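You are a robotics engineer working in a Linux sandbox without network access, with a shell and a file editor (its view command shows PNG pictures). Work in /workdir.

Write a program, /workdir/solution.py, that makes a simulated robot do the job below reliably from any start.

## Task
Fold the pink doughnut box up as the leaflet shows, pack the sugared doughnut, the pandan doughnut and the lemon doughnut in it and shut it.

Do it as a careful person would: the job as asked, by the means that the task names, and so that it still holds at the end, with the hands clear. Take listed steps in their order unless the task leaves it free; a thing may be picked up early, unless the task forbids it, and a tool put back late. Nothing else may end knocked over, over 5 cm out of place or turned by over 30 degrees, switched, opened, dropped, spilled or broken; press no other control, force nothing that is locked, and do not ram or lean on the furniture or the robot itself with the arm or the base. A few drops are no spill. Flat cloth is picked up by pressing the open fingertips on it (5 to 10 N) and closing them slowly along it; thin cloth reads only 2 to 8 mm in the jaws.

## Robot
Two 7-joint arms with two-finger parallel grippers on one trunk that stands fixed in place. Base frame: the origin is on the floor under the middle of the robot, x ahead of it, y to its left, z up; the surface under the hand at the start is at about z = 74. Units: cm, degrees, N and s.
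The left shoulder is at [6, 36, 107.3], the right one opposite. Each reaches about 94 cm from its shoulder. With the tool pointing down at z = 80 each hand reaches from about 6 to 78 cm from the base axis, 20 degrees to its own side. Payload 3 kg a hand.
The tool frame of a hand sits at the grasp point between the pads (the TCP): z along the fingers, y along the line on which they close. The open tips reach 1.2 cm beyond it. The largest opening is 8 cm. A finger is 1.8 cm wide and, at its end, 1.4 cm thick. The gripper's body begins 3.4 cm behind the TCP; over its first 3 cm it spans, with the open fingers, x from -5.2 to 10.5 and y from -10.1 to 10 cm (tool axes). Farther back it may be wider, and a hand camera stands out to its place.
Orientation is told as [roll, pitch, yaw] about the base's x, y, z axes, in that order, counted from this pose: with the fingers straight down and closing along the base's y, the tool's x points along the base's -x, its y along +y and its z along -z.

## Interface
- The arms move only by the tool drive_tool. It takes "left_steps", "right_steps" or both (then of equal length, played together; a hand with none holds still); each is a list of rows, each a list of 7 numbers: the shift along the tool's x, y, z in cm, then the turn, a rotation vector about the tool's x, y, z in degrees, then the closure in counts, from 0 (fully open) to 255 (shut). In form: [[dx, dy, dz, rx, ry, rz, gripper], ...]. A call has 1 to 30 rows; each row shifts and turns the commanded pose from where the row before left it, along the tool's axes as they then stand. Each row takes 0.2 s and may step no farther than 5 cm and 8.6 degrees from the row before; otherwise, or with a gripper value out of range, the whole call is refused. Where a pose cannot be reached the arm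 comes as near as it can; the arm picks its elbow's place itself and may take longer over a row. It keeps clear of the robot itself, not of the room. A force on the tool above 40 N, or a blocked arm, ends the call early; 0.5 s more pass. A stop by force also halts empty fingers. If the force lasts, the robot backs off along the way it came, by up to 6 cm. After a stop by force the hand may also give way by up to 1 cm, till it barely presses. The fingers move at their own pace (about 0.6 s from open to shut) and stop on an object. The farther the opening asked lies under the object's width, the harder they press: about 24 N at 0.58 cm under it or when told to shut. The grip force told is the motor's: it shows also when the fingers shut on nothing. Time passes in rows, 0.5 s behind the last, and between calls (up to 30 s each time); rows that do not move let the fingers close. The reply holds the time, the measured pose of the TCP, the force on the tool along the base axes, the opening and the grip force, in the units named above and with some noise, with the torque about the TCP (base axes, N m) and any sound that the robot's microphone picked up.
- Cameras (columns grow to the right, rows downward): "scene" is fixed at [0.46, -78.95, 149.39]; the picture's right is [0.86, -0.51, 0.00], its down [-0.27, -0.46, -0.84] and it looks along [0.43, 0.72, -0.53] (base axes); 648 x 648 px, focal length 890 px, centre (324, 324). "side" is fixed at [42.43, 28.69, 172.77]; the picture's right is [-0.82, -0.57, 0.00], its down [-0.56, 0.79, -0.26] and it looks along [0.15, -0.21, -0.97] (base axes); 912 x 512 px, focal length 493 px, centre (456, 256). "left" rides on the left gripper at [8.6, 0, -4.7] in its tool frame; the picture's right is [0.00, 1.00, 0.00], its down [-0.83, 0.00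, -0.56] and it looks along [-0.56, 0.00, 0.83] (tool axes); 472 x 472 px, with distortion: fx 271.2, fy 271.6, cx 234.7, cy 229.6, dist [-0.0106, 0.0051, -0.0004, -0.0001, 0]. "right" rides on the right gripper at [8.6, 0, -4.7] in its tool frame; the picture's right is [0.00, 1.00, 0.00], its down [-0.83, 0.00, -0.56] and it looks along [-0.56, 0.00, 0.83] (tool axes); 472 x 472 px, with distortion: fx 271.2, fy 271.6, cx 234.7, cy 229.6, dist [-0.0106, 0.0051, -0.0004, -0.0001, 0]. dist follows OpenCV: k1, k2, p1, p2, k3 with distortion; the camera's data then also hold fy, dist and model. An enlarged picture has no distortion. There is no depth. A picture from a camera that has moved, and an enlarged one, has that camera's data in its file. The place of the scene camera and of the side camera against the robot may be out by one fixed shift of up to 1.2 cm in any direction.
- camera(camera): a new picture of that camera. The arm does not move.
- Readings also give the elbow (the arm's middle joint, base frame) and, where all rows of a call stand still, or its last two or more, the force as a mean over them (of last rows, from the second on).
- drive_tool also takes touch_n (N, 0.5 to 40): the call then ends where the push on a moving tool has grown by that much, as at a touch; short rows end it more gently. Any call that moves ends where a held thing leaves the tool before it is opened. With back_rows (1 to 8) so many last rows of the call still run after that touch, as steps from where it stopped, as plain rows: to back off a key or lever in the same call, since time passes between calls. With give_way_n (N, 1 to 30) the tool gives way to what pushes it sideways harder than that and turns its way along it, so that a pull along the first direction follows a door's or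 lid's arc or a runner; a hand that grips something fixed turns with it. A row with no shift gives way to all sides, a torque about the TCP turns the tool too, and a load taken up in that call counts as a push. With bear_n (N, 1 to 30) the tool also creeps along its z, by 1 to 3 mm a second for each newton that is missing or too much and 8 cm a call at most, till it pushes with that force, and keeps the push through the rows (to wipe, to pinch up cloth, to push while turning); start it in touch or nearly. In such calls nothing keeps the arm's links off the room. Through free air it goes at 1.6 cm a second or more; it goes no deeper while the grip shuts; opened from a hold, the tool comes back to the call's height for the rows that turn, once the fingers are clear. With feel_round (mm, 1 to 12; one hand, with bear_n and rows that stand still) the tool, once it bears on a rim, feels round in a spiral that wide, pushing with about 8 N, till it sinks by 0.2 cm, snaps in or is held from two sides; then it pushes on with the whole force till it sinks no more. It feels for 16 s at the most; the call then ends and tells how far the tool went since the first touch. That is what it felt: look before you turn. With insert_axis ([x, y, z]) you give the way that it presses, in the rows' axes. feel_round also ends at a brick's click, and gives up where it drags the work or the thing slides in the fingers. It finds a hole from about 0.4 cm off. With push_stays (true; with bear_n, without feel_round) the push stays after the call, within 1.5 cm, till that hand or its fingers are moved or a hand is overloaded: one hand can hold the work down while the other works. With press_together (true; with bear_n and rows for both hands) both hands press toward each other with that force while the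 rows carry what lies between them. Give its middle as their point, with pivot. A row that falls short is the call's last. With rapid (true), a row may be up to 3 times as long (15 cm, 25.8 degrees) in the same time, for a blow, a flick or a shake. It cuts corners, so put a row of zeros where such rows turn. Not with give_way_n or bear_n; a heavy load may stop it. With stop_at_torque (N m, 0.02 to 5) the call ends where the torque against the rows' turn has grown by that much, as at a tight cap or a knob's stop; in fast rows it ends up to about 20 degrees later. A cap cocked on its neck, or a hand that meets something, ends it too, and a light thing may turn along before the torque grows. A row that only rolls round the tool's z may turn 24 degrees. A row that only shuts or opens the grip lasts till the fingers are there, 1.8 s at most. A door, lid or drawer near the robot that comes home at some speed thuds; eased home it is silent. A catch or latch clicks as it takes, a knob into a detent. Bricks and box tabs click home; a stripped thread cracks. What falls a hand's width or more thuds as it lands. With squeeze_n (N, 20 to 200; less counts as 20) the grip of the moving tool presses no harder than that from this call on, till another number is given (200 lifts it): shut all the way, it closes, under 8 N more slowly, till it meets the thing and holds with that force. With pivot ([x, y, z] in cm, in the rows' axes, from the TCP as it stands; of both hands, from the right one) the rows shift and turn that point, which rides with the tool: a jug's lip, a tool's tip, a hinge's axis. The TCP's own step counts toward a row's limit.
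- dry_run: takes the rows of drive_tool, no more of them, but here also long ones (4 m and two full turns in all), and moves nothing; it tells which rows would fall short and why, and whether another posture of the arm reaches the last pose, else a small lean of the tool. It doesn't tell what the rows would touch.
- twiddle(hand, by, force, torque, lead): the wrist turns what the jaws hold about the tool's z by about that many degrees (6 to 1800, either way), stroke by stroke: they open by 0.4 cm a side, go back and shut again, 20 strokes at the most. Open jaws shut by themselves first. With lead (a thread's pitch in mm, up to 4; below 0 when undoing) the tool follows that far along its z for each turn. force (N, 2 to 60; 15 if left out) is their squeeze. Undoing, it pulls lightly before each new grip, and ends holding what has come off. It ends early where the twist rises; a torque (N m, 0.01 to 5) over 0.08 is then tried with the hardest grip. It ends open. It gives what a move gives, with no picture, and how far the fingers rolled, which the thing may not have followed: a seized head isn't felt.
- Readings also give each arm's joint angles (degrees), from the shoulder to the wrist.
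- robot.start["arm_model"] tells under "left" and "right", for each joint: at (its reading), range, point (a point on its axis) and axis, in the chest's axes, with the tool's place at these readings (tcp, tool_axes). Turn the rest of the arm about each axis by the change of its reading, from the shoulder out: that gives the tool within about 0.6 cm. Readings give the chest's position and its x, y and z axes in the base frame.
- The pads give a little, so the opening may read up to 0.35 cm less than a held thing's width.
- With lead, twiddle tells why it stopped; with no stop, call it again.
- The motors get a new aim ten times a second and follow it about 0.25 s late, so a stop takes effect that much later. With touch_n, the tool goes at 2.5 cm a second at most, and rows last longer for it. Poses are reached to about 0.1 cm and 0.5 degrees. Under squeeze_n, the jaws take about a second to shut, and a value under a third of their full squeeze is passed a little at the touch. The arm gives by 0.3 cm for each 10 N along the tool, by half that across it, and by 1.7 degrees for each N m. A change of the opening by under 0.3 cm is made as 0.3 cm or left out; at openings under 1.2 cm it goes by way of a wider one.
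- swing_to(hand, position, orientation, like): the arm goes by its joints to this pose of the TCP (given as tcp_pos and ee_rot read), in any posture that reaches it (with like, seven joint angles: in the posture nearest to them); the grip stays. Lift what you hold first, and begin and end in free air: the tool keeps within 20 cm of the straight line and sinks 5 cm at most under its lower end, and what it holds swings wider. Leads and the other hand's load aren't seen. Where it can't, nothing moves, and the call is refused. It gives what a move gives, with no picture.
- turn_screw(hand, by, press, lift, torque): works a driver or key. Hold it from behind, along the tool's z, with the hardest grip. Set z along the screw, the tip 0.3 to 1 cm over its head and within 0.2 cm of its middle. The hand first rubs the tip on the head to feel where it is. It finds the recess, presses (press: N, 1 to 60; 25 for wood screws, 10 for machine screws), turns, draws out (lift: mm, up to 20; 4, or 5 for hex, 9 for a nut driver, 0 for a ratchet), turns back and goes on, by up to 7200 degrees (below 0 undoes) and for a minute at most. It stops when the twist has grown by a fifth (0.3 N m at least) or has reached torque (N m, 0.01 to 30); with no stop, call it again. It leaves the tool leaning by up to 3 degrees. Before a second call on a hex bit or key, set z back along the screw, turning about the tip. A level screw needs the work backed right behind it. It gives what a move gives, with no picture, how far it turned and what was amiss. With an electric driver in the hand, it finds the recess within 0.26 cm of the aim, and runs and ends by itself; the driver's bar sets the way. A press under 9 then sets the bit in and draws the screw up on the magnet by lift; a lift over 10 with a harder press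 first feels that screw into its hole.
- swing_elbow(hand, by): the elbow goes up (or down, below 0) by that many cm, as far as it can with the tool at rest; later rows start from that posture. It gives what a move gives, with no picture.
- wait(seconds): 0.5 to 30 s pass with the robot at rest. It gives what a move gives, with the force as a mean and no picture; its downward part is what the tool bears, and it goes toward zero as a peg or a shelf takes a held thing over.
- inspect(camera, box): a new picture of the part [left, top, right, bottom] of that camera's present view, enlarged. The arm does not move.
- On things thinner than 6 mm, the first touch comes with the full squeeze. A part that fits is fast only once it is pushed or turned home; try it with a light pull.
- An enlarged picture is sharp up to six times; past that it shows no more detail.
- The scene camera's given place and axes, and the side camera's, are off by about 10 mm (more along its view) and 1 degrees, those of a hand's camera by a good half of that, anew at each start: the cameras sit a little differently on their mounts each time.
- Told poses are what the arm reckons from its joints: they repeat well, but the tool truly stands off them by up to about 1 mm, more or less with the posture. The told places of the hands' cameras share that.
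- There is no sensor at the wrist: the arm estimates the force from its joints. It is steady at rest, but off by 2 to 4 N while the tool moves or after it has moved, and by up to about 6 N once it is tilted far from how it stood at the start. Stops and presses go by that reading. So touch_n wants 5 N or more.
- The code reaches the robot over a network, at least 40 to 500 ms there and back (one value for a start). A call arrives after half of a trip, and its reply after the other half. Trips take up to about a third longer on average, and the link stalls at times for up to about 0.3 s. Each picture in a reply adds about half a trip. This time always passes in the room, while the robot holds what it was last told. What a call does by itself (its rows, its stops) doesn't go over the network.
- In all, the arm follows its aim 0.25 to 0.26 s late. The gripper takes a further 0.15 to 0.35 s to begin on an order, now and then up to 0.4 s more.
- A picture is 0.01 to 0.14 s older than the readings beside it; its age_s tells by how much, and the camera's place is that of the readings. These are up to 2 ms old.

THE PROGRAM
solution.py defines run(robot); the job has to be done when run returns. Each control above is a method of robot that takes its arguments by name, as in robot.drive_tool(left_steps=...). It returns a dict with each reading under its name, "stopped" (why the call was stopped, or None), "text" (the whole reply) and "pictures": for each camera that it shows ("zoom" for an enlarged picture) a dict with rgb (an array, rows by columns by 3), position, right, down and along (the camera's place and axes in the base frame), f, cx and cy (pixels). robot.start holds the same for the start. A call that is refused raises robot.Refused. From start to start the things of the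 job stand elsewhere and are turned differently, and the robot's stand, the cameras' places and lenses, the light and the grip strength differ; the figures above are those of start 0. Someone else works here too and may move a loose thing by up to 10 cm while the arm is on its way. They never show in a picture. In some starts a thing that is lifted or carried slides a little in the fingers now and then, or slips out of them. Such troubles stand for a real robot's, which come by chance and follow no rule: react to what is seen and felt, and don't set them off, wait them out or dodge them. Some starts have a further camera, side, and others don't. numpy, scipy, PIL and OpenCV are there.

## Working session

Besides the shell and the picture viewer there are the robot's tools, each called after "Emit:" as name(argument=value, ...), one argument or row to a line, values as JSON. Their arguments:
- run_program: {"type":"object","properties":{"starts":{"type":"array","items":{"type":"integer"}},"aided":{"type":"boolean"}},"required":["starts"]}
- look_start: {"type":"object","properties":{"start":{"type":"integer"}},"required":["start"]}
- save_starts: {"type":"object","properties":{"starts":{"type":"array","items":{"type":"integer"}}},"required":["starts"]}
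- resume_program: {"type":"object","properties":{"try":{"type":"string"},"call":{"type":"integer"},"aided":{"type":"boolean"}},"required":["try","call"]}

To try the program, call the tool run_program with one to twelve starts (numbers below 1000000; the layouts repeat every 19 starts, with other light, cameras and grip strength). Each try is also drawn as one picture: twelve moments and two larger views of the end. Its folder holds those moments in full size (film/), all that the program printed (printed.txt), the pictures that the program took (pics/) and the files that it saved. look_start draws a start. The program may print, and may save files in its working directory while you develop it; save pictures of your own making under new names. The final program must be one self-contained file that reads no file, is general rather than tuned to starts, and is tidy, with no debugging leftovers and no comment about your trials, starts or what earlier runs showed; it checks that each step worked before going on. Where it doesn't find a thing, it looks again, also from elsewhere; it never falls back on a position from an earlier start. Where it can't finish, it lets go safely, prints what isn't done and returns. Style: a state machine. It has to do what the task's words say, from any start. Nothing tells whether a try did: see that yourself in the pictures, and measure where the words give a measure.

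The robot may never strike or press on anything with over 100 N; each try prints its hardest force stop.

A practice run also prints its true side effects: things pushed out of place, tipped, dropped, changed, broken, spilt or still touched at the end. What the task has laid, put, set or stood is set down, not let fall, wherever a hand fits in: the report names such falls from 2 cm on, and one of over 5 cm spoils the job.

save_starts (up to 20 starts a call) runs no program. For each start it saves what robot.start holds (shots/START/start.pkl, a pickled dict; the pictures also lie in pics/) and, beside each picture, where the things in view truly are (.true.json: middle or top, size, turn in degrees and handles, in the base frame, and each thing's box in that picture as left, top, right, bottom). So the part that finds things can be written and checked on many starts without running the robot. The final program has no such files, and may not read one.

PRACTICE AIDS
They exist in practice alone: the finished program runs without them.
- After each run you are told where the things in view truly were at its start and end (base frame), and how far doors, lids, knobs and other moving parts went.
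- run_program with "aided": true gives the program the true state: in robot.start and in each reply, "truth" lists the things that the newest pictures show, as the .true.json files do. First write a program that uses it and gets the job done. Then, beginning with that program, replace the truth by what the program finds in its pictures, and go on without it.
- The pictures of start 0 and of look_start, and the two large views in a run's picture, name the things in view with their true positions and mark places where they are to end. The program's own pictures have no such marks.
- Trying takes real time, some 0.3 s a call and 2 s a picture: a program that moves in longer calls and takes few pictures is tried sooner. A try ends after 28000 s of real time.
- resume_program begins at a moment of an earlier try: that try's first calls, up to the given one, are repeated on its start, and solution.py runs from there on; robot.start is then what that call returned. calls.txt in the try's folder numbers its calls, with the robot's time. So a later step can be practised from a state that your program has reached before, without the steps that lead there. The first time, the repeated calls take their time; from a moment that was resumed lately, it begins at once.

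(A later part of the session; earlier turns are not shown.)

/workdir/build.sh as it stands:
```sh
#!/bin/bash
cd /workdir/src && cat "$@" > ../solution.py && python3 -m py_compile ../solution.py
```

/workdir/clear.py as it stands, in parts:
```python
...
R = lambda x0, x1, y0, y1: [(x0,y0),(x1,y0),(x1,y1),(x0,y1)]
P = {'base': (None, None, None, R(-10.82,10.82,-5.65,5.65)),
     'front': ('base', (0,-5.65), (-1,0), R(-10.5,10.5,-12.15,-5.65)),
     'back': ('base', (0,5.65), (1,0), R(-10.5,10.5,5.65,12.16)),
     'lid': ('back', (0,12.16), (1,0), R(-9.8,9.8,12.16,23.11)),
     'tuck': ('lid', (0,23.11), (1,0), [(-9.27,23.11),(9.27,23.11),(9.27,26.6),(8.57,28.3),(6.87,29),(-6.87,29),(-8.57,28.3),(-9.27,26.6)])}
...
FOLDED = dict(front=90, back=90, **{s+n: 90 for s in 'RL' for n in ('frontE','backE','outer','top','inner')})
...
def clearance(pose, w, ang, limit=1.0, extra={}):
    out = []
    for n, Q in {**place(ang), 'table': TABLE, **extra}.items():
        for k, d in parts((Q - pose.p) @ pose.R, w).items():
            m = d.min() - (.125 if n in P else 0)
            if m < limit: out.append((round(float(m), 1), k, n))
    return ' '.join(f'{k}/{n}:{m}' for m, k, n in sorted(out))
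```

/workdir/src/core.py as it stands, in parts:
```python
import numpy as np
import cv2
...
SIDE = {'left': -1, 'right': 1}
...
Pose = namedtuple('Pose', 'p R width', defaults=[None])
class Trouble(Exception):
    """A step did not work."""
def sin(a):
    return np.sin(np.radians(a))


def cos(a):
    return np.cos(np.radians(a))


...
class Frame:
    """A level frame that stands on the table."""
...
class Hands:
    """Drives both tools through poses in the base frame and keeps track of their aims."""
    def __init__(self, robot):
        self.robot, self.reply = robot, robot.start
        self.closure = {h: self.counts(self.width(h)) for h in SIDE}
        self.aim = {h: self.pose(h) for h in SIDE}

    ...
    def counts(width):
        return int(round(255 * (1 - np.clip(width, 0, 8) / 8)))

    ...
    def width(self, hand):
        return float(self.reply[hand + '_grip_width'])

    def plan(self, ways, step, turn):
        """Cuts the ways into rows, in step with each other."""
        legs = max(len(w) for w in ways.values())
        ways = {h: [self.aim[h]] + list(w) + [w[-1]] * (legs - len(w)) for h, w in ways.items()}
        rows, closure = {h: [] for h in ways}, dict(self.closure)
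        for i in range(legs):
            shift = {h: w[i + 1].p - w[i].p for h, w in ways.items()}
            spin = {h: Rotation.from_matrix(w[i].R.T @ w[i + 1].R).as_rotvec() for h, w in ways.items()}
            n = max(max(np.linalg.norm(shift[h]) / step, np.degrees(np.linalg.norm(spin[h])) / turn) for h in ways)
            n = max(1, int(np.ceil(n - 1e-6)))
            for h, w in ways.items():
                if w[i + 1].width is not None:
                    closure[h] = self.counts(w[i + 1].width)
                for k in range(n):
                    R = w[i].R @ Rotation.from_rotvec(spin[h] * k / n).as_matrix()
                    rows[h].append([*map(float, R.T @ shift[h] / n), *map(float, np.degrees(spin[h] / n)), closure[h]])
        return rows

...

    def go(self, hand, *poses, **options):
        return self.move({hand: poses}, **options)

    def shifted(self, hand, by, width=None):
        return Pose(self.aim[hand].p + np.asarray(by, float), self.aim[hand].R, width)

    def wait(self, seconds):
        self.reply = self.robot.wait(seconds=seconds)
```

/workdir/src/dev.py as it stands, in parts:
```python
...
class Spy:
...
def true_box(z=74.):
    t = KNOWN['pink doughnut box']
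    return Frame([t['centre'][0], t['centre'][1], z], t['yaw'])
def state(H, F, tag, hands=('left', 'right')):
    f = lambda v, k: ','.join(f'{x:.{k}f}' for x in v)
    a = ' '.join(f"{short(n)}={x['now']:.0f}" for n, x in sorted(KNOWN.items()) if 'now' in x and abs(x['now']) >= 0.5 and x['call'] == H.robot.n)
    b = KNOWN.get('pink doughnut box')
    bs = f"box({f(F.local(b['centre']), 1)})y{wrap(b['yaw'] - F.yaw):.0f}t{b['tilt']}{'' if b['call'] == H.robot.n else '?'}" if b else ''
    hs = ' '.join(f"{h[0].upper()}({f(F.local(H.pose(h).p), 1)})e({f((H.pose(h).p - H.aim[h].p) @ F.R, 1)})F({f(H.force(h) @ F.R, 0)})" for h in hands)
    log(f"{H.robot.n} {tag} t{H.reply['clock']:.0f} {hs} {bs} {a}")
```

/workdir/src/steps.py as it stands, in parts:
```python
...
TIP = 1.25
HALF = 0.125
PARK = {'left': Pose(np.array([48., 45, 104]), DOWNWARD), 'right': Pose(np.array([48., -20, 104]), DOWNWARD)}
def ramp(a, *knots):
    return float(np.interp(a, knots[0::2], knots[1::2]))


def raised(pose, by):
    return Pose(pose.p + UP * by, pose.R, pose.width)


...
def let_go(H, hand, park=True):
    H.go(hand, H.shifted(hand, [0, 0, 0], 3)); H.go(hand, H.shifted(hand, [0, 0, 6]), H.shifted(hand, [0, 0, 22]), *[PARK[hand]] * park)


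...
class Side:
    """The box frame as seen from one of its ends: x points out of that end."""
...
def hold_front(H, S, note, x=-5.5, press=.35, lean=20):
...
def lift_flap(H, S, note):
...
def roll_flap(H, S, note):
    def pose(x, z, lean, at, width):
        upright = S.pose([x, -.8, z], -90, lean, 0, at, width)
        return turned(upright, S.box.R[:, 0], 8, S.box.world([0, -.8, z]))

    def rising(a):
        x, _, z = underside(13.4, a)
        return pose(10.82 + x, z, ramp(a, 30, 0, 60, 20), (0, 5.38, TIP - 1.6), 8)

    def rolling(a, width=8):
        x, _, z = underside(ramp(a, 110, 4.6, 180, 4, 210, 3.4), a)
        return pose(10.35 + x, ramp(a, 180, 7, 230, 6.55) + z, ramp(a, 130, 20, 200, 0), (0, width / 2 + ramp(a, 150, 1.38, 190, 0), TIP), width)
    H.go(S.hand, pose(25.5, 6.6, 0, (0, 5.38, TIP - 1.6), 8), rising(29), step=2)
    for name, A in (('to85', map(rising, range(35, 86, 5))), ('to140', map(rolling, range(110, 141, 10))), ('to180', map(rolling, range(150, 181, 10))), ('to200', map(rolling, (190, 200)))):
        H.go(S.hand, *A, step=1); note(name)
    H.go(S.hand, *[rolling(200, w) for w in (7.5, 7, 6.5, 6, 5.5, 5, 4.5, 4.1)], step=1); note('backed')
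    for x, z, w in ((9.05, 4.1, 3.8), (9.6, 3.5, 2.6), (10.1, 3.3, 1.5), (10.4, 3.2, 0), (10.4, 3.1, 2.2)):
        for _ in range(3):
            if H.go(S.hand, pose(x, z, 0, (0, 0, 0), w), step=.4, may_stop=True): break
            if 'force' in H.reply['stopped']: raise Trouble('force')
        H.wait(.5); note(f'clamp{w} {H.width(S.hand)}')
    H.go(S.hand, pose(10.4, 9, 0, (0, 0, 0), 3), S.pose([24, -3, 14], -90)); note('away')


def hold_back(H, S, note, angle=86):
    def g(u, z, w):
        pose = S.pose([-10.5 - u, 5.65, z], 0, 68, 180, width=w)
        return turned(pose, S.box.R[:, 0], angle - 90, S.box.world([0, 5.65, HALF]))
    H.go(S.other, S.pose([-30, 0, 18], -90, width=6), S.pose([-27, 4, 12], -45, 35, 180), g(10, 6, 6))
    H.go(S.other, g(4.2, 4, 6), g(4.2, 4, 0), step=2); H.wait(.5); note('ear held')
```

```bash
cd /workdir && python3 - <<'EOF'
s=open('src/core.py').read()
a=s.index('    def plan(self'); b=s.index('    def go(self')
s=s[:a]+'''    def cut(self, ways, step, turn):
        """Cuts the ways into poses one row apart, in step with each other."""
        legs = max(len(w) for w in ways.values())
        ways = {h: [self.aim[h]] + list(w) + [w[-1]] * (legs - len(w)) for h, w in ways.items()}
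        poses = {h: [] for h in ways}
        for i in range(legs):
            shift = {h: w[i + 1].p - w[i].p for h, w in ways.items()}
            spin = {h: Rotation.from_matrix(w[i].R.T @ w[i + 1].R).as_rotvec() for h, w in ways.items()}
            n = max(max(np.linalg.norm(shift[h]) / step, np.degrees(np.linalg.norm(spin[h])) / turn) for h in ways)
            n = max(1, int(np.ceil(n - 1e-6)))
            for h, w in ways.items():
                poses[h] += [Pose(w[i].p + shift[h] * k / n, w[i].R @ Rotation.from_rotvec(spin[h] * k / n).as_matrix(),
                                  w[i + 1].width) for k in range(1, n + 1)]
        return poses

    def rows(self, hand, poses):
        rows, last, closure = [], self.aim[hand], self.closure[hand]
        for pose in poses:
            closure = closure if pose.width is None else self.counts(pose.width)
            spin = Rotation.from_matrix(last.R.T @ pose.R).as_rotvec(degrees=True)
            rows.append([*map(float, last.R.T @ (pose.p - last.p)), *map(float, spin), closure])
            last = pose
        return rows

    def move(self, ways, step=4.5, turn=8., **options):
        """Follows the ways. Card that springs out of the jaws ends a call; the rest is then driven anew."""
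        poses = self.cut(ways, step, turn)
        while any(poses.values()):
            rows = {h: self.rows(h, p[:30]) for h, p in poses.items()}
            self.reply = self.robot.drive_tool(**{h + '_steps': r for h, r in rows.items()}, **options)
            self.heard += self.reply['text'].count('click')
            stopped, short = self.reply['stopped'], 'short' in self.reply['text']
            done = int(re.search(r'row (\\d+)', stopped).group(1)) if stopped and 'row ' in stopped else 30
            for h, r in rows.items():
                self.closure[h], self.aim[h] = r[:done][-1][6], poses[h][:done][-1]._replace(width=None)
            poses = {h: p[done:] for h, p in poses.items()}
            if stopped or short:
                meant, self.aim = self.aim, {h: self.pose(h) for h in SIDE}
                if short or 'held thing' not in stopped:
                    raise Trouble(stopped or 'a pose is out of reach')
                poses = self.cut({h: [meant[h]] + poses.get(h, []) for h in SIDE}, step, turn)

    def reaches(self, ways):
        """Tells whether the arms could follow the ways; nothing moves."""
        rows = {h + '_steps': self.rows(h, p) for h, p in self.cut(ways, 400, 180).items()}
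        return 'short' not in self.robot.dry_run(**rows)['text']

'''+s[b:]
s=s.replace("        return self.move({hand: poses}, **options)","        self.move({hand: poses}, **options)")
s=s.replace("self.robot, self.reply = robot, robot.start","self.robot, self.reply, self.heard = robot, robot.start, 0")
s=s.replace("import numpy as np","import re\nimport numpy as np",1)
open('src/core.py','w').write(s)
s=open('src/steps.py').read()
a=s.index('    for x, z, w in ((9.05'); b=s.index('def hold_back')
s=s[:a]+'''    for x, z, w in ((9.05, 4.0, 3.8), (9.6, 3.8, 2.6), (10.1, 3.9, 1.5), (10.4, 4.0, 0), (10.4, 4.0, .9), (10.4, 3.1, .9), (10.4, 3.2, 2.2)):
        H.go(S.hand, pose(x, z, 0, (0, 0, 0), w), step=.4)
        H.wait(.5); note(f'clamp{w} {H.width(S.hand)}')
    H.go(S.hand, pose(10.4, 9, 0, (0, 0, 0), 3), S.pose([24, -3, 14], -90)); note('away')


def hold_side(H, S, note, press=.3):
    g = lambda y, z, w: S.pose([-10.5, y, z], -90, 30, width=w)
    H.go(S.other, g(-10, 24, 4.5), g(-6, 10, 4.5))
    H.go(S.other, g(-3.1, 7, 4.5), g(-3.1, 5.2 + press, 4.5), g(-3.1, 5.2 + press, 0), step=1.5)
    H.go(S.other, g(-3.1, 5.2 + press, 0), g(-3.1, 5.2, 0), step=.2); note('pinch')


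def free_side(H, S):
    g = lambda y, z, w: S.pose([-10.5, y, z], -90, 30, width=w)
    H.go(S.other, H.shifted(S.other, [0, 0, 0], 3.5)); H.go(S.other, g(-3.1, 7.5, 3.5), g(-7, 12, 3.5), g(-10, 24, 8))


def fold_wing(H, S, note, top=156, seconds=20, lid=5.9):
    LEAN = 80

    def way(e):
        r = ramp(e, 60, 4.3, 120, 3.4)
        w = min(6.5, r * sin(e) + .3 + ramp(e, 110, 2.8, top, 0)) if e > 90 else ramp(e, 30, 2, 70, 6.5)
        touch = [9.7 + r * cos(e) + HALF * sin(e), lid - r * sin(e) + HALF * cos(e), 13.2]
        return S.pose(touch, 180, LEAN, 0, at=(.88, -w / 2 - ramp(e, 70, 1.38, 110, 0), TIP), width=w)
    H.go(S.hand, S.pose([28, 0, 18], -90, width=2), S.pose([26, 5, 17], -135, 40, 0), S.pose([21, 10.5, 13.4], 180, LEAN, 0)); note('near')
    H.go(S.hand, way(-30), step=1.5); note('behind')
    for A in (range(-20, 91, 10), range(100, 131, 10), (138, 146, top)):
        H.go(S.hand, *map(way, A), step=1); note(f'wing{A[-1]} {H.width(S.hand)}')
    H.wait(seconds); note('held')
    H.go(S.hand, *map(way, (140, 120, 100, 80)), step=1.5); note('rest')
    H.go(S.hand, S.pose([21, 4, 13.4], 180, LEAN, 0), S.pose([26, 0, 17], -135, 40, 0), S.pose([28, 0, 18], -90)); note('away')


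def fold_tuck(H, S, note, back=65, top=130, seconds=20, y=5.85):
    def way(L, t, r=4.7, width=0):
        p = [4, y - 10.95 * sin(L) - r * sin(L + t), 6.63 + 10.95 * cos(L) + r * cos(L + t)]
        return S.pose(p, 0, L + t, -90, width=width)
    H.go(S.hand, S.pose([26, 0, 32], -90, width=7), way(0, 0, 13, 7))
    H.go(S.hand, way(0, 0, 4.7, 7), way(0, 0), step=1.5); H.wait(.5); note(f'pinch {H.width(S.hand)}')
    for K in (np.linspace(0, .5, 11), np.linspace(.5, 1, 11)):
        H.go(S.hand, *[way(-back * k, top * k) for k in K], step=1, turn=5); note('turn')
    H.wait(seconds); note('held')
    L, t = -.6 * back, .6 * top
    H.go(S.hand, *[way(-back + k * (L + back), top + k * (t - top)) for k in np.linspace(0, 1, 8)], step=1); note('eased')
    H.go(S.hand, way(L, t, 4.7, 5)); H.go(S.hand, way(L, t, 12, 5), S.pose([20, -2, 30], -45)); note('away')


'''
open('src/steps.py','w').write(s)
EOF
cat > src/exp.py <<'EOF'

def run(robot):
    H = Hands(Spy(robot)); box = true_box()
    note = lambda tag: state(H, box, tag, [S.hand])
    H.go('left', PARK['left'])
    let_go(H, 'right')
    box = true_box(); S = Side(box, 'right')
    hold_front(H, S, note)
    lift_flap(H, S, note)
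    roll_flap(H, S, note)
    let_go(H, 'left', False)
    box = true_box(); S = Side(box, 'right')
    hold_side(H, S, note)
    fold_wing(H, S, note)
    free_side(H, S); H.go('left', S.pose([-28, -3, 24], -90))
    box = true_box(); S = Side(box, 'left')
    hold_side(H, S, note)
    fold_wing(H, S, note)
    fold_tuck(H, S, note)
EOF
./build.sh core.py dev.py steps.py exp.py
```

```text
(no output)
```

Emit:
resume_program(
  try="runs/047_start5",
  call=115,
  aided=true,
)

```text
start 5: the program crashed; ended at 537 s after 9 calls; force stops 1, the hardest at 40 N; side effects: donut box front is still touched; picture: runs/048_start5/film.png
truly, at the start (base frame, cm): pink doughnut box middle [43.1, 25.9, 74.1], turned -90.0 degrees; sugared doughnut middle [41.5, -21.7, 76.3], turned -46.0 degrees; pink doughnut box inside top [43.5, 25.9, 74.3], turned -90.0 degrees; pandan doughnut middle [47.8, -15.5, 76.3], turned -46.0 degrees; lemon doughnut middle [54.1, -9.4, 76.3], turned -46.0 degrees; pink doughnut box front wall middle [34.2, 25.8, 74.1], turned to 0.0 degrees (shut 90.0, open 0.0); pink doughnut box back wall middle [52.0, 25.9, 74.1], turned to -0.0 degrees (shut 90.0, open 0.0); pink doughnut box left outer wall middle [43.0, 40.0, 74.1], turned to -0.0 degrees (shut 90.0, open 0.0); serving board middle [47.8, -15.5, 74.6], turned -46.0 degrees; pink doughnut box left front ear middle [34.3, 38.8, 74.1], turned to -0.0 degrees (shut 90.0, open 0.0); pink doughnut box left back ear middle [51.8, 38.9, 74.1], turned to 0.0 degrees (shut 90.0, open 0.0); pink doughnut box left wall top middle [43.0, 43.5, 74.1], turned to 0.0 degrees (shut 90.0, open 0.0); pink doughnut box right outer wall middle [43.2, 11.8, 74.1], turned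 to -0.0 degrees (shut 90.0, open 0.0); pink doughnut box left inner wall middle [43.0, 47.1, 74.1], turned to 0.0 degrees (shut 90.0, open 0.0); pink doughnut box right front ear middle [34.4, 12.8, 74.1], turned to -0.0 degrees (shut 90.0, open 0.0); pink doughnut box lid middle [60.7, 25.9, 74.1], turned to -0.0 degrees (shut 90.0, open 0.0)
truly, at the end (base frame, cm): pink doughnut box middle [50.9, 24.7, 74.2], turned -91.0 degrees; sugared doughnut middle [41.5, -21.7, 76.3], turned -46.0 degrees; pink doughnut box inside top [51.3, 24.6, 74.3], turned -91.0 degrees; pandan doughnut middle [47.8, -15.5, 76.3], turned -46.0 degrees; lemon doughnut middle [54.1, -9.4, 76.3], turned -46.0 degrees; pink doughnut box right inner wall middle [50.6, 3.4, 74.2], turned to 0.1 degrees (shut 90.0, open 0.0); pink doughnut box left front ear middle [47.9, 35.2, 77.3], turned to 89.5 degrees (shut 90.0, open 0.0); pink doughnut box front wall middle [45.3, 24.7, 77.4], turned to 90.2 degrees (shut 90.0, open 0.0); pink doughnut box left inner wall middle [51.1, 34.8, 77.5], turned to 91.3 degrees (shut 90.0, open 0.0); pink doughnut box left wall top middle [51.1, 35.2, 80.7], turned to 88.1 degrees (shut 90.0, open 0.0); pink doughnut box left outer wall middle [51.1, 35.5, 77.4], turned to 89.6 degrees (shut 90.0, open 0.0); pink doughnut box right wall top middle [50.6, 7.0, 74.2], turned to -0.2 degrees (shut 90.0, open 0.0); pink doughnut box right outer wall middle [50.7, 10.6, 74.2], turned to 0.1 degrees (shut 90.0, open 0.0); pink doughnut box back wall middle [56.7, 24.6, 77.4], turned to 88.0 degrees (shut 90.0, open 0.0); serving board middle [47.8, -15.5, 74.6], turned -46.0 degrees; pink doughnut box lid middle [56.9, 24.6, 86.1], turned to 0.2 degrees (shut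 90.0, open 0.0)
truly, parts that move: pink doughnut box front wall turns from 90 (shut) to 0 (open) degrees: 0 at the start, 0 to 90.2 on the way, 90.2 at the end; pink doughnut box back wall turns from 90 (shut) to 0 (open) degrees: -0 at the start, -0 to 88 on the way, 88 at the end; pink doughnut box left outer wall turns from 90 (shut) to 0 (open) degrees: -0 at the start, -0 to 89.9 on the way, 89.6 at the end; pink doughnut box left front ear turns from 90 (shut) to 0 (open) degrees: -0 at the start, -0 to 89.6 on the way, 89.5 at the end; pink doughnut box left back ear turns from 90 (shut) to 0 (open) degrees: 0 at the start, 0 to 89.5 on the way, 89.5 at the end; pink doughnut box left wall top turns from 90 (shut) to 0 (open) degrees: 0 at the start, 0 to 89.1 on the way, 88.1 at the end; pink doughnut box right outer wall turns from 90 (shut) to 0 (open) degrees: -0 at the start, -0 to 0.1 on the way, 0.1 at the end; pink doughnut box left inner wall turns from 90 (shut) to 0 (open) degrees: 0 at the start, 0 to 108.9 on the way, 91.3 at the end
Traceback (most recent call last):
  File "solution.py", line 455, in run
    lift_flap(H, S, note)
    ~~~~~~~~~^^^^^^^^^^^^
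  File "solution.py", line 374, in lift_flap
    lift.walk(H, S.hand, note)
    ~~~~~~~~~^^^^^^^^^^^^^^^^^
  File "solution.py", line 225, in walk
    H.go(hand, self.corner(1, far, -.03, self.YAW, 0), self.corner(1, near, -.03, self.YAW, 0), step=0.15); note('push')
    ~~~~^^^^^^^^^^^^^^^^^^^^^^^^^^^^^^^^^^^^^^^^^^^^^^^^^^^^^^^^^^^^^^^^^^^^^^^^^^^^^^^^^^^^^^^^^^^^^^^^^^
  File "solution.py", line 135, in go
    self.move({hand: poses}, **options)
    ~~~~~~~~~^^^^^^^^^^^^^^^^^^^^^^^^^^
  File "solution.py", line 126, in move
    raise Trouble(stopped or 'a pose is out of reach')
<run_path>.Trouble: stopped in row 7 (right hand): the force on the tool passed its limit at 40 N (the readings are from after the stop); the commanded pose is now the measured one
```

```bash
cd /workdir && ./lg 250 | sed -E 's/ ([LR](backE|frontE|outer)=(89|90|91))//g'
```

```text
6 pinch t528 R(44.8,-2.2,29.7)e(0.1,-0.0,-0.3)F(0,0,0) box(0.0,-0.1,0.1)y0t0 back=88 front=90 Linner=91 Ltop=88 RbackE=83 RfrontE=94
   ! 9 stopped in row 7 (right hand): the force on the tool passed its limit at 40 N (the readings are from after the stop); the commanded pose is now the measured one
```

```bash
cd /workdir && cat >> src/dev.py <<'EOF'
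def resync(H):
    H.wait(1); H.aim = {h: H.pose(h) for h in SIDE}
EOF
sed -i "s/    let_go(H, 'right')$/    let_go(H, 'right'); resync(H)/" src/exp.py && ./build.sh core.py dev.py steps.py exp.py
```

```text
(no output)
```

Emit:
resume_program(
  try="runs/047_start5",
  call=115,
  aided=true,
)

```text
start 5: the program ran to its end; ended at 765 s after 73 calls; force stops 0; side effects: donut box right side is still touched; donut box right inner is still touched; picture: runs/049_start5/film.png
truly, at the start (base frame, cm): pink doughnut box middle [43.1, 25.9, 74.1], turned -90.0 degrees; sugared doughnut middle [41.5, -21.7, 76.3], turned -46.0 degrees; pink doughnut box inside top [43.5, 25.9, 74.3], turned -90.0 degrees; pandan doughnut middle [47.8, -15.5, 76.3], turned -46.0 degrees; lemon doughnut middle [54.1, -9.4, 76.3], turned -46.0 degrees; pink doughnut box front wall middle [34.2, 25.8, 74.1], turned to 0.0 degrees (shut 90.0, open 0.0); pink doughnut box back wall middle [52.0, 25.9, 74.1], turned to -0.0 degrees (shut 90.0, open 0.0); pink doughnut box left outer wall middle [43.0, 40.0, 74.1], turned to -0.0 degrees (shut 90.0, open 0.0); serving board middle [47.8, -15.5, 74.6], turned -46.0 degrees; pink doughnut box left front ear middle [34.3, 38.8, 74.1], turned to -0.0 degrees (shut 90.0, open 0.0); pink doughnut box left back ear middle [51.8, 38.9, 74.1], turned to 0.0 degrees (shut 90.0, open 0.0); pink doughnut box left wall top middle [43.0, 43.5, 74.1], turned to 0.0 degrees (shut 90.0, open 0.0); pink doughnut box right outer wall middle [43.2, 11.8, 74.1], turned to -0.0 degrees (shut 90.0, open 0.0); pink doughnut box left inner wall middle [43.0, 47.1, 74.1], turned to 0.0 degrees (shut 90.0, open 0.0); pink doughnut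 box right front ear middle [34.4, 12.8, 74.1], turned to -0.0 degrees (shut 90.0, open 0.0); pink doughnut box lid middle [60.7, 25.9, 74.1], turned to -0.0 degrees (shut 90.0, open 0.0)
truly, at the end (base frame, cm): pink doughnut box middle [50.9, 25.0, 74.2], turned -90.0 degrees; sugared doughnut middle [41.5, -21.7, 76.3], turned -46.0 degrees; pink doughnut box inside top [51.3, 25.0, 74.3], turned -90.0 degrees; pandan doughnut middle [47.8, -15.5, 76.3], turned -46.0 degrees; lemon doughnut middle [54.1, -9.4, 76.3], turned -46.0 degrees; pink doughnut box right front ear middle [47.8, 14.5, 77.3], turned to 89.5 degrees (shut 90.0, open 0.0); pink doughnut box right wall top middle [51.0, 14.5, 80.7], turned to 82.6 degrees (shut 90.0, open 0.0); pink doughnut box right inner wall middle [51.0, 14.8, 77.5], turned to 97.7 degrees (shut 90.0, open 0.0); pink doughnut box right outer wall middle [51.0, 14.2, 77.4], turned to 89.7 degrees (shut 90.0, open 0.0); pink doughnut box right back ear middle [54.1, 14.5, 77.3], turned to 89.5 degrees (shut 90.0, open 0.0); pink doughnut box front wall middle [45.3, 25.0, 77.4], turned to 89.9 degrees (shut 90.0, open 0.0); pink doughnut box right lid wing middle [58.1, 15.4, 86.5], turned to 90.4 degrees (shut 90.0, open 0.0); pink doughnut box back wall middle [56.6, 25.1, 77.4], turned to 89.1 degrees (shut 90.0, open 0.0); pink doughnut box lid middle [60.0, 25.1, 85.1], turned to -35.9 degrees (shut 90.0, open 0.0); pink doughnut box tuck flap middle [61.3, 25.1, 91.7], turned to 77.1 degrees (shut 90.0, open 0.0); pink doughnut box left inner wall middle [50.9, 35.2, 77.5], turned to 92.1 degrees (shut 90.0, open 0.0)
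truly, parts that move: pink doughnut box front wall turns from 90 (shut) to 0 (open) degrees: 0 at the start, 0 to 90.2 on the way, 89.9 at the end; pink doughnut box back wall turns from 90 (shut) to 0 (open) degrees: -0 at the start, -0 to 89.7 on the way, 89.1 at the end; pink doughnut box left outer wall turns from 90 (shut) to 0 (open) degrees: -0 at the start, -0 to 90.4 on the way, 89.6 at the end; pink doughnut box left front ear turns from 90 (shut) to 0 (open) degrees: -0 at the start, -0 to 90 on the way, 89.5 at the end; pink doughnut box left back ear turns from 90 (shut) to 0 (open) degrees: 0 at the start, 0 to 0 on the way, 0 at the end; pink doughnut box left wall top turns from 90 (shut) to 0 (open) degrees: 0 at the start, 0 to 88.4 on the way, 87.3 at the end; pink doughnut box right outer wall turns from 90 (shut) to 0 (open) degrees: -0 at the start, -0 to 90.4 on the way, 89.7 at the end; pink doughnut box left inner wall turns from 90 (shut) to 0 (open) degrees: 0 at the start, 0 to 92.1 on the way, 92.1 at the end
```

```bash
cd /workdir && ./lg 250 | sed -E 's/ ([LR](backE|frontE|outer)=(89|90|91))//g'
```

```text
7 pinch t530 R(44.8,-2.2,29.7)e(0.0,0.0,0.1)F(0,1,0) box(0.0,0.0,0.1)y0t0 back=88 front=90 Linner=91 Ltop=88 RbackE=83 RfrontE=94 tuck=0
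10 push t539 R(25.2,0.3,1.3)e(0.3,0.1,0.1)F(5,2,1) box(-0.1,0.1,0.2)y0t0 back=88 front=90 Linner=91 Ltop=88 RbackE=83
11 walk t542 R(25.0,-0.3,1.7)e(0.3,0.1,-0.0)F(7,2,-0) box(-0.2,0.1,0.2)y0t0 back=88 front=90 Linner=91 Ltop=88 RbackE=83 Rinner=2 Router=1 Rtop=2
12 up t545 R(23.5,0.1,6.5)e(0.1,0.1,0.0)F(1,0,-0) box(-0.2,0.1,0.2)y0t0 back=88 front=90 Linner=91 Ltop=88 RbackE=83 RfrontE=94 Rinner=13 Router=15 Rtop=14
13 to70 t548 R(16.5,0.1,12.4)e(0.0,0.1,0.1)F(1,1,-0) box(-0.2,0.1,0.2)y0t0 front=90 Linner=91 Ltop=88 RbackE=86 RfrontE=94 Rinner=8 Router=60 Rtop=14
15 rest t566 R(23.3,0.0,6.2)e(-0.0,0.0,0.1)F(-1,1,1) box(-0.1,0.2,0.2)y0t0 back=88 front=90 Linner=91 Ltop=88 RbackE=83 RfrontE=94 Rinner=1 Router=33 Rtop=6
16 away t570 R(29.9,0.0,12.1)e(-0.1,0.0,0.1)F(-1,0,-1) box(-0.1,0.2,0.2)y0t0 back=88 front=90 Linner=91 Ltop=88 Rinner=1 Rtop=6
18 to85 t577 R(17.0,-0.5,11.4)e(-0.0,0.0,0.1)F(2,1,2) box(-0.1,0.2,0.2)y0t0 front=90 Linner=91 Ltop=88 RbackE=88 RfrontE=94 Rinner=4 Router=80 Rtop=10
19 to140 t579 R(12.6,-0.7,9.8)e(-0.0,0.0,0.2)F(-0,3,3) box(-0.1,0.2,0.1)y1t0 front=90 Linner=91 Ltop=88 RfrontE=94 Rinner=13 Rtop=36
20 to180 t581 R(10.7,-0.9,8.3)e(-0.1,0.1,0.2)F(-0,2,3) box(-0.1,0.2,0.2)y1t0 front=90 Linner=91 Ltop=88 RfrontE=94 Rinner=10 Rtop=75
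21 to200 t582 R(10.9,-1.0,7.2)e(-0.0,0.0,0.2)F(-2,0,2) box(-0.1,0.2,0.1)y1t0 front=90 Linner=91 Ltop=88 RfrontE=94 Rinner=9 Router=88 Rtop=98
22 backed t585 R(8.9,-0.9,7.2)e(-0.1,0.0,0.1)F(0,1,1) box(-0.1,0.2,0.2)y1t0 front=90 Linner=91 Ltop=88 RfrontE=92 Rinner=9 Rtop=98
24 clamp3.8 3.78 t588 R(9.0,-0.7,4.2)e(-0.1,0.1,0.2)F(-3,1,3) box(-0.1,0.2,0.1)y1t0 front=90 Linner=91 Ltop=88 RfrontE=92 Rinner=44 Rtop=99
26 clamp2.6 2.6 t592 R(9.6,-0.8,3.9)e(-0.0,0.0,0.1)F(-1,1,1) box(-0.2,0.2,0.2)y1t0 front=90 Linner=91 Ltop=88 Rinner=60 Rtop=98
28 clamp1.5 1.67 t595 R(10.1,-0.7,4.1)e(-0.0,0.1,0.2)F(-1,0,4) box(-0.0,0.2,0.1)y1t0 front=90 Linner=91 Ltop=88 Rinner=92 Rtop=77
30 clamp0 0.9 t598 R(10.4,-0.7,4.2)e(0.0,0.1,0.2)F(0,-1,4) box(-0.1,0.2,0.1)y1t0 front=90 Linner=91 Ltop=88 Rinner=110 Rtop=70
32 clamp0.9 1.02 t602 R(10.4,-0.7,4.3)e(0.0,0.1,0.3)F(-2,0,0) box(-0.0,0.2,0.2)y1t0 front=90 Linner=91 Ltop=88 Rinner=109 Rtop=69
   ! 33 heard: click, click
34 clamp0.9 0.99 t605 R(10.3,-0.6,3.8)e(-0.1,0.2,0.7)F(4,0,10) box(-0.1,0.2,0.1)y1t0 front=90 Linner=91 Ltop=88 Rinner=98 Rtop=82
36 clamp2.2 2.17 t608 R(10.3,-0.6,3.7)e(-0.1,0.2,0.5)F(-0,2,7) box(-0.1,0.2,0.1)y1t0 front=90 Linner=91 Ltop=88 Rinner=97 Rtop=82
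37 away t610 R(24.0,-3.0,14.2)e(-0.0,0.0,0.2)F(-1,0,1) box(-0.1,0.2,0.2)y1t0 back=89 front=90 Linner=91 Ltop=88 lid=0 Rtop=82
42 pinch t624 R(24.0,-3.1,14.1)e(-0.1,0.0,0.1)F(1,-1,1) box(0.0,0.0,0.2)y0t0 back=89 front=90 Linner=92 Ltop=88 lid=0 Rtop=82
43 near t628 R(21.0,10.6,13.5)e(-0.0,0.1,0.1)F(2,-0,1) box(0.0,0.0,0.2)y0t0 back=89 front=90 Linner=92 Ltop=88 lid=0 Rtop=82
44 behind t630 R(14.6,10.6,12.7)e(-0.1,0.0,0.1)F(3,0,1) box(0.0,0.0,0.2)y0t0 back=89 front=90 Linner=92 Ltop=88 Rtop=82
45 wing90 6.51 t634 R(11.2,6.0,12.6)e(0.0,0.0,0.0)F(4,1,0) box(-0.1,-0.0,0.3)y0t1 front=90 Linner=92 Ltop=88 Rinner=97 Rwing=86 Rtop=82
46 wing130 4.5 t636 R(9.1,5.6,12.7)e(0.1,0.1,0.1)F(3,1,2) box(-0.1,0.1,0.3)y1t1 Linner=92 Ltop=88 lid=-1 Rinner=97 Rwing=125 Rtop=82
47 wing156 1.71 t638 R(8.1,5.4,12.7)e(0.1,0.1,0.1)F(3,2,1) box(-0.1,0.1,0.3)y1t1 Linner=92 Ltop=88 Rinner=97 Rwing=152 Rtop=82
48 held t658 R(8.1,5.3,12.7)e(0.1,0.1,0.1)F(2,1,0) box(-0.1,0.1,0.3)y1t1 Linner=92 Ltop=88 Rinner=97 Rwing=152 Rtop=82
49 rest t660 R(11.9,6.3,12.7)e(-0.0,0.0,0.1)F(-0,1,1) box(-0.1,0.1,0.1)y1t0 front=90 Linner=92 Ltop=88 Rinner=97 Rwing=91 Rtop=82
50 away t665 R(28.0,0.1,18.1)e(-0.0,0.1,0.1)F(-1,2,-1) box(-0.1,0.1,0.1)y1t0 back=90 front=90 Linner=92 Ltop=88 lid=-1 Rwing=91 Rtop=82 tuck=0
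56 pinch t679 L(-27.9,-2.5,24.1)e(0.0,0.0,0.1)F(-2,-1,1) box(0.0,0.0,0.1)y0t0 back=90 front=90 Linner=92 lid=-1 Rinner=98 Rwing=91 Rtop=83 tuck=0
57 near t683 L(-21.0,10.5,13.5)e(0.0,0.0,0.1)F(-3,-2,-2) box(-0.1,-0.1,0.1)y0t0 back=90 front=90 Ltop=87 lid=-1 Rinner=98 Rwing=90 Rtop=83
58 behind t685 L(-14.7,10.6,12.6)e(-0.0,0.0,0.1)F(-4,-3,-2) box(-0.1,-0.1,0.1)y0t0 back=90 front=90 Ltop=87 Rinner=98 Rwing=90 Rtop=83
59 wing90 6.54 t688 L(-11.3,6.0,12.7)e(-0.1,0.0,0.1)F(-4,-2,-3) box(-0.1,-0.1,0.3)y0t1 front=90 Linner=92 Lwing=86 Ltop=87 Rinner=98 Rwing=90 Rtop=83
60 wing130 4.53 t690 L(-9.1,5.5,12.7)e(-0.1,0.1,0.1)F(-5,-2,-2) box(0.0,0.0,0.3)y0t1 Linner=92 Lwing=129 Ltop=87 lid=-1 Rinner=98 Rwing=90 Rtop=83
61 wing156 1.52 t692 L(-8.1,5.3,12.6)e(-0.1,0.0,0.1)F(-6,-1,-2) box(0.0,0.1,0.2)y-1t0 Linner=92 Lwing=156 Ltop=87 Rinner=98 Rwing=90 Rtop=83
62 held t713 L(-8.1,5.3,12.6)e(-0.1,0.0,0.1)F(-4,-2,-2) box(0.0,0.0,0.2)y-1t0 Linner=92 Lwing=156 Ltop=87 lid=-1 Rinner=98 Rwing=90 Rtop=83
63 rest t715 L(-11.9,6.3,12.7)e(-0.0,0.1,0.1)F(-3,-2,-3) box(-0.1,0.0,0.1)y0t0 front=90 Linner=92 Lwing=93 Ltop=87 Rinner=98 Rwing=90 Rtop=83
64 away t719 L(-28.0,0.1,18.0)e(0.0,0.1,0.0)F(-1,-1,0) box(-0.1,-0.1,0.1)y0t0 back=90 front=90 Lwing=93 lid=-1 Rinner=98 Rwing=90 Rtop=83 tuck=0
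67 pinch 0.28 t728 L(-4.0,5.9,22.3)e(-0.0,0.1,0.0)F(-1,-3,1) box(-0.1,-0.2,0.1)y0t0 back=90 front=90 Lwing=93 lid=-1 Rinner=98 Rwing=90 Rtop=83 tuck=2
68 turn t732 L(-3.9,9.2,20.2)e(0.1,-0.0,0.4)F(0,-4,8) box(-0.1,0.0,0.1)y0t0 back=84 front=90 Lwing=93 lid=-23 Rinner=98 Rwing=90 Rtop=83 tuck=61
69 turn t735 L(-4.0,11.6,13.5)e(0.0,0.1,0.3)F(-3,-1,2) box(-0.1,-0.1,0.1)y0t0 back=87 front=90 Lwing=93 lid=-61 Rinner=98 Rwing=90 Rtop=83 tuck=128
70 held t756 L(-3.9,11.5,13.5)e(0.1,0.0,0.3)F(-2,-2,1) box(-0.1,-0.1,0.1)y0t0 back=87 front=90 Lwing=93 lid=-62 Rinner=98 Rwing=90 Rtop=83 tuck=129
71 eased t759 L(-4.0,9.8,18.8)e(0.0,0.0,-0.0)F(-1,-4,-0) box(-0.2,-0.1,0.2)y0t0 back=89 front=90 Lwing=93 lid=-39 Rinner=98 Rwing=90 Rtop=83 tuck=78
73 away t765 L(-20.0,-2.0,30.1)e(0.0,0.0,0.1)F(-1,-1,1) box(-0.1,-0.2,0.1)y0t0 back=89 front=90 Linner=92 lid=-36 Rinner=98 Rwing=90 Rtop=83 tuck=77
```

```bash
cd /workdir && cat >> src/steps.py <<'EOF'


def shut_lid(H, S, note, start=(-36, 77), y=5.7):
    W, r = 5., 3.8
    along = lambda a: np.array([0, -sin(a), cos(a)])
    hinge = np.array([0, y, 6.63])

    def straddle(L, t, lift=0):
        touch = hinge + 10.95 * along(L) + r * along(L + t) + (HALF + lift) * along(L + t - 90)
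        depth = (touch - hinge) @ along(L - 90) - HALF
        lean = max(-5, L - np.degrees(np.arccos(np.clip(-depth / W, -1, 1))))
        return S.pose(touch, 0, lean, -90, at=(0, W / 2 + ramp(L + t - lean, 75, 1.38, 105, 0), TIP), width=W)

    def press(L):
        touch = hinge + 7 * along(L) + HALF * along(L - 90)
        return S.pose(touch, 0, ramp(L, 64, 22, 85, 0), -90, at=(0, -4, TIP), width=8)
    L0, t0 = start
    tuck = lambda L: ramp(L, L0, t0, 0, 95, 30, 118, 45, 118, 56, 111, 64, 104)
    H.go(S.hand, raised(straddle(L0, t0, 2), 10), straddle(L0, t0, 1.5)); note('near')
    for A in (np.arange(L0, 1, 4), range(4, 31, 4), range(32, 46, 3), range(48, 57, 2), range(58, 65, 2)):
        H.go(S.hand, *[straddle(L, tuck(L)) for L in A], step=.7); note(f'L{A[-1]}')
    for A in ((65, 68, 71, 74), (78, 82, 86), (88, 90, 91.5)):
        H.go(S.hand, *map(press, A), step=.5); note(f'L{A[-1]}')
    H.wait(30); note('held')
    H.go(S.hand, *map(press, (88, 85, 80)), step=.4); note('eased')
    H.go(S.hand, raised(press(80), 12)); note('away')
    H.wait(30); note('later')
EOF
cat > /tmp/t1.py <<'EOF'
import sys; sys.path.insert(0,'/workdir')
exec(open('/workdir/src/core.py').read()); exec(open('/workdir/src/steps.py').read())
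from clear import *
class Fake:
    def go(s,h,*P,**k): s.P=P
    def wait(s,t): pass
for hand in ('left',):
    S=Side(Frame([0,0,0],0),hand); H=Fake()
    ang={'L0':(0,95),'L28':(28,116.5),'L44':(44,118),'L56':(56,111),'L64':(64,104),'L74':(74,98),'L86':(86,91),'L91.5':(91.5,90)}
    def note(t):
        if t in ang: print(t,H.P[-1].p.round(1),np.degrees(np.arccos(-H.P[-1].R[2,2])).round(),clearance(H.P[-1],H.P[-1].width,dict(FOLDED,lid=ang[t][0],tuck=ang[t][1],Rwing=92,Lwing=92)))
    shut_lid(H,S,note)
EOF
python3 /tmp/t1.py
cat > src/exp.py <<'EOF'

def run(robot):
    H = Hands(Spy(robot)); box = true_box()
    note = lambda tag: state(H, box, tag, [S.hand])
    S = Side(box, 'left'); H.closure['right'] = 255
    free_side(H, S); H.go('right', PARK['right']); resync(H)
    box = true_box(); S = Side(box, 'left')
    shut_lid(H, S, note)
    robot.camera(camera='scene')
EOF
./build.sh core.py dev.py steps.py exp.py
```

```text
L0 [ 0.   4.7 18.4] 5.0 tip/tuck:-0.0
L28 [ 0.   0.8 14.3] 5.0 tip/tuck:0.0 tip/lid:0.7 finger/tuck:0.9
L44 [ 0.  -0.7 12.1] 1.0 tip/tuck:0.0 tip/lid:0.2 finger/tuck:0.5 body/lid:0.9 body/tuck:0.9
L56 [-0.  -2.2 10.9] 14.0 tip/tuck:0.0 tip/lid:0.2 finger/tuck:0.8
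L64 [-0.  -3.3  9.9] 24.0 tip/tuck:0.1 tip/lid:0.2 tip/front:0.6 finger/tuck:1.0
L74 [-0.  -5.2  9.1] 12.0 tip/lid:0.2
L86 [ 0.  -5.3  8.5] 0.0 tip/lid:0.0
L91.5 [ 0.  -5.3  7.8] 0.0 tip/lid:-0.0
```

Emit:
resume_program(
  try="runs/049_start5",
  call=188,
  aided=true,
)

```text
start 5: the program crashed; ended at 787 s after 8 calls; force stops 1, the hardest at 42 N; side effects: donut box lid is still touched; donut box flap is still touched; picture: runs/050_start5/film.png
truly, at the start (base frame, cm): pink doughnut box middle [43.1, 25.9, 74.1], turned -90.0 degrees; sugared doughnut middle [41.5, -21.7, 76.3], turned -46.0 degrees; pink doughnut box inside top [43.5, 25.9, 74.3], turned -90.0 degrees; pandan doughnut middle [47.8, -15.5, 76.3], turned -46.0 degrees; lemon doughnut middle [54.1, -9.4, 76.3], turned -46.0 degrees; pink doughnut box front wall middle [34.2, 25.8, 74.1], turned to 0.0 degrees (shut 90.0, open 0.0); pink doughnut box back wall middle [52.0, 25.9, 74.1], turned to -0.0 degrees (shut 90.0, open 0.0); pink doughnut box left outer wall middle [43.0, 40.0, 74.1], turned to -0.0 degrees (shut 90.0, open 0.0); serving board middle [47.8, -15.5, 74.6], turned -46.0 degrees; pink doughnut box left front ear middle [34.3, 38.8, 74.1], turned to -0.0 degrees (shut 90.0, open 0.0); pink doughnut box left back ear middle [51.8, 38.9, 74.1], turned to 0.0 degrees (shut 90.0, open 0.0); pink doughnut box left wall top middle [43.0, 43.5, 74.1], turned to 0.0 degrees (shut 90.0, open 0.0); pink doughnut box right outer wall middle [43.2, 11.8, 74.1], turned to -0.0 degrees (shut 90.0, open 0.0); pink doughnut box left inner wall middle [43.0, 47.1, 74.1], turned to 0.0 degrees (shut 90.0, open 0.0); pink doughnut box right front ear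 middle [34.4, 12.8, 74.1], turned to -0.0 degrees (shut 90.0, open 0.0); pink doughnut box lid middle [60.7, 25.9, 74.1], turned to -0.0 degrees (shut 90.0, open 0.0)
truly, at the end (base frame, cm): pink doughnut box middle [47.6, 25.1, 74.2], turned -90.0 degrees; sugared doughnut middle [41.5, -21.7, 76.3], turned -46.0 degrees; pink doughnut box inside top [48.0, 25.1, 74.3], turned -90.0 degrees; pandan doughnut middle [47.8, -15.5, 76.3], turned -46.0 degrees; lemon doughnut middle [54.1, -9.4, 76.3], turned -46.0 degrees; pink doughnut box tuck flap middle [51.4, 25.2, 90.1], turned to 124.1 degrees (shut 90.0, open 0.0); pink doughnut box lid middle [53.5, 25.2, 86.1], turned to -5.4 degrees (shut 90.0, open 0.0); pink doughnut box left lid wing middle [51.1, 34.7, 86.3], turned to 92.8 degrees (shut 90.0, open 0.0); pink doughnut box right lid wing middle [51.2, 15.5, 86.3], turned to 90.4 degrees (shut 90.0, open 0.0); pink doughnut box back wall middle [53.2, 25.2, 77.4], turned to 91.2 degrees (shut 90.0, open 0.0); pink doughnut box left wall top middle [47.6, 35.7, 80.7], turned to 87.3 degrees (shut 90.0, open 0.0); pink doughnut box right wall top middle [47.6, 14.6, 80.7], turned to 82.7 degrees (shut 90.0, open 0.0); pink doughnut box front wall middle [41.9, 25.1, 77.4], turned to 90.0 degrees (shut 90.0, open 0.0); pink doughnut box left inner wall middle [47.6, 35.3, 77.5], turned to 92.1 degrees (shut 90.0, open 0.0); pink doughnut box right inner wall middle [47.6, 15.0, 77.5], turned to 96.6 degrees (shut 90.0, open 0.0); pink doughnut box right back ear middle [50.7, 14.6, 77.2], turned to 89.5 degrees (shut 90.0, open 0.0)
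truly, parts that move: pink doughnut box front wall turns from 90 (shut) to 0 (open) degrees: 0 at the start, 0 to 90.2 on the way, 90 at the end; pink doughnut box back wall turns from 90 (shut) to 0 (open) degrees: -0 at the start, -0 to 91.2 on the way, 91.2 at the end; pink doughnut box left outer wall turns from 90 (shut) to 0 (open) degrees: -0 at the start, -0 to 90.4 on the way, 89.6 at the end; pink doughnut box left front ear turns from 90 (shut) to 0 (open) degrees: -0 at the start, -0 to 90 on the way, 89.5 at the end; pink doughnut box left back ear turns from 90 (shut) to 0 (open) degrees: 0 at the start, 0 to 0 on the way, 0 at the end; pink doughnut box left wall top turns from 90 (shut) to 0 (open) degrees: 0 at the start, 0 to 88.4 on the way, 87.3 at the end; pink doughnut box right outer wall turns from 90 (shut) to 0 (open) degrees: -0 at the start, -0 to 90.4 on the way, 89.6 at the end; pink doughnut box left inner wall turns from 90 (shut) to 0 (open) degrees: 0 at the start, 0 to 92.1 on the way, 92.1 at the end
Traceback (most recent call last):
  File "solution.py", line 483, in run
    shut_lid(H, S, note)
    ~~~~~~~~^^^^^^^^^^^^
  File "solution.py", line 469, in shut_lid
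    H.go(S.hand, *[straddle(L, tuck(L)) for L in A], step=.7); note(f'L{A[-1]}')
    ~~~~^^^^^^^^^^^^^^^^^^^^^^^^^^^^^^^^^^^^^^^^^^^^^^^^^^^^^
  File "solution.py", line 135, in go
    self.move({hand: poses}, **options)
    ~~~~~~~~~^^^^^^^^^^^^^^^^^^^^^^^^^^
  File "solution.py", line 126, in move
    raise Trouble(stopped or 'a pose is out of reach')
<run_path>.Trouble: stopped in row 5 (left hand): the force on the tool passed its limit at 42 N (the readings are from after the stop); the commanded pose is now the measured one
```

```bash
cd /workdir && ./lg 250 | sed -E 's/ ([LR](backE|frontE|outer)=(89|90|91))//g; s/ [LR](inner|top)=[0-9]+//g'
```

```text
5 near t776 L(0.0,14.9,20.3)e(0.0,0.1,-0.0)F(-2,-1,0) box(0.0,0.0,0.1)y0t0 back=89 Lwing=93 lid=-36 Rwing=90 tuck=77
6 L0 t782 L(-0.0,4.7,18.5)e(-0.0,-0.0,0.1)F(-1,-0,2) box(-0.0,-3.1,0.1)y0t0 back=91 Lwing=93 lid=-15 Rwing=90 tuck=104
7 L28 t785 L(0.0,0.8,14.4)e(0.0,-0.0,0.1)F(-0,-2,6) box(-0.0,-3.1,0.1)y0t0 back=91 front=90 Lwing=93 lid=-6 Rwing=90 tuck=127
   ! 8 stopped in row 5 (left hand): the force on the tool passed its limit at 42 N (the readings are from after the stop); the commanded pose is now the measured one
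```

```bash
cd /workdir && cat >> src/steps.py <<'EOF'


def hold_rim(H, S, note, depth=.7):
    g = lambda z: S.pose([-10.95, 0, 6.77 + z], 180, 38, at=(-.88 + .7, 0, TIP), width=8)
    H.go(S.other, raised(g(0), 16), g(1.5))
    H.go(S.other, g(.3), g(-depth), step=.3); note('rim')
EOF
cat > src/exp.py <<'EOF'

def run(robot):
    H = Hands(Spy(robot)); box = true_box()
    note = lambda tag: state(H, box, tag)
    S = Side(box, 'left'); H.closure['right'] = 255
    free_side(H, S); resync(H)
    box = true_box(); S = Side(box, 'left')
    hold_rim(H, S, note)
    shut_lid(H, S, note)
    H.go('right', raised(H.aim['right'], 10), PARK['right']); note('end')
    robot.camera(camera='scene')
EOF
./build.sh core.py dev.py steps.py exp.py
```

```text
(no output)
```

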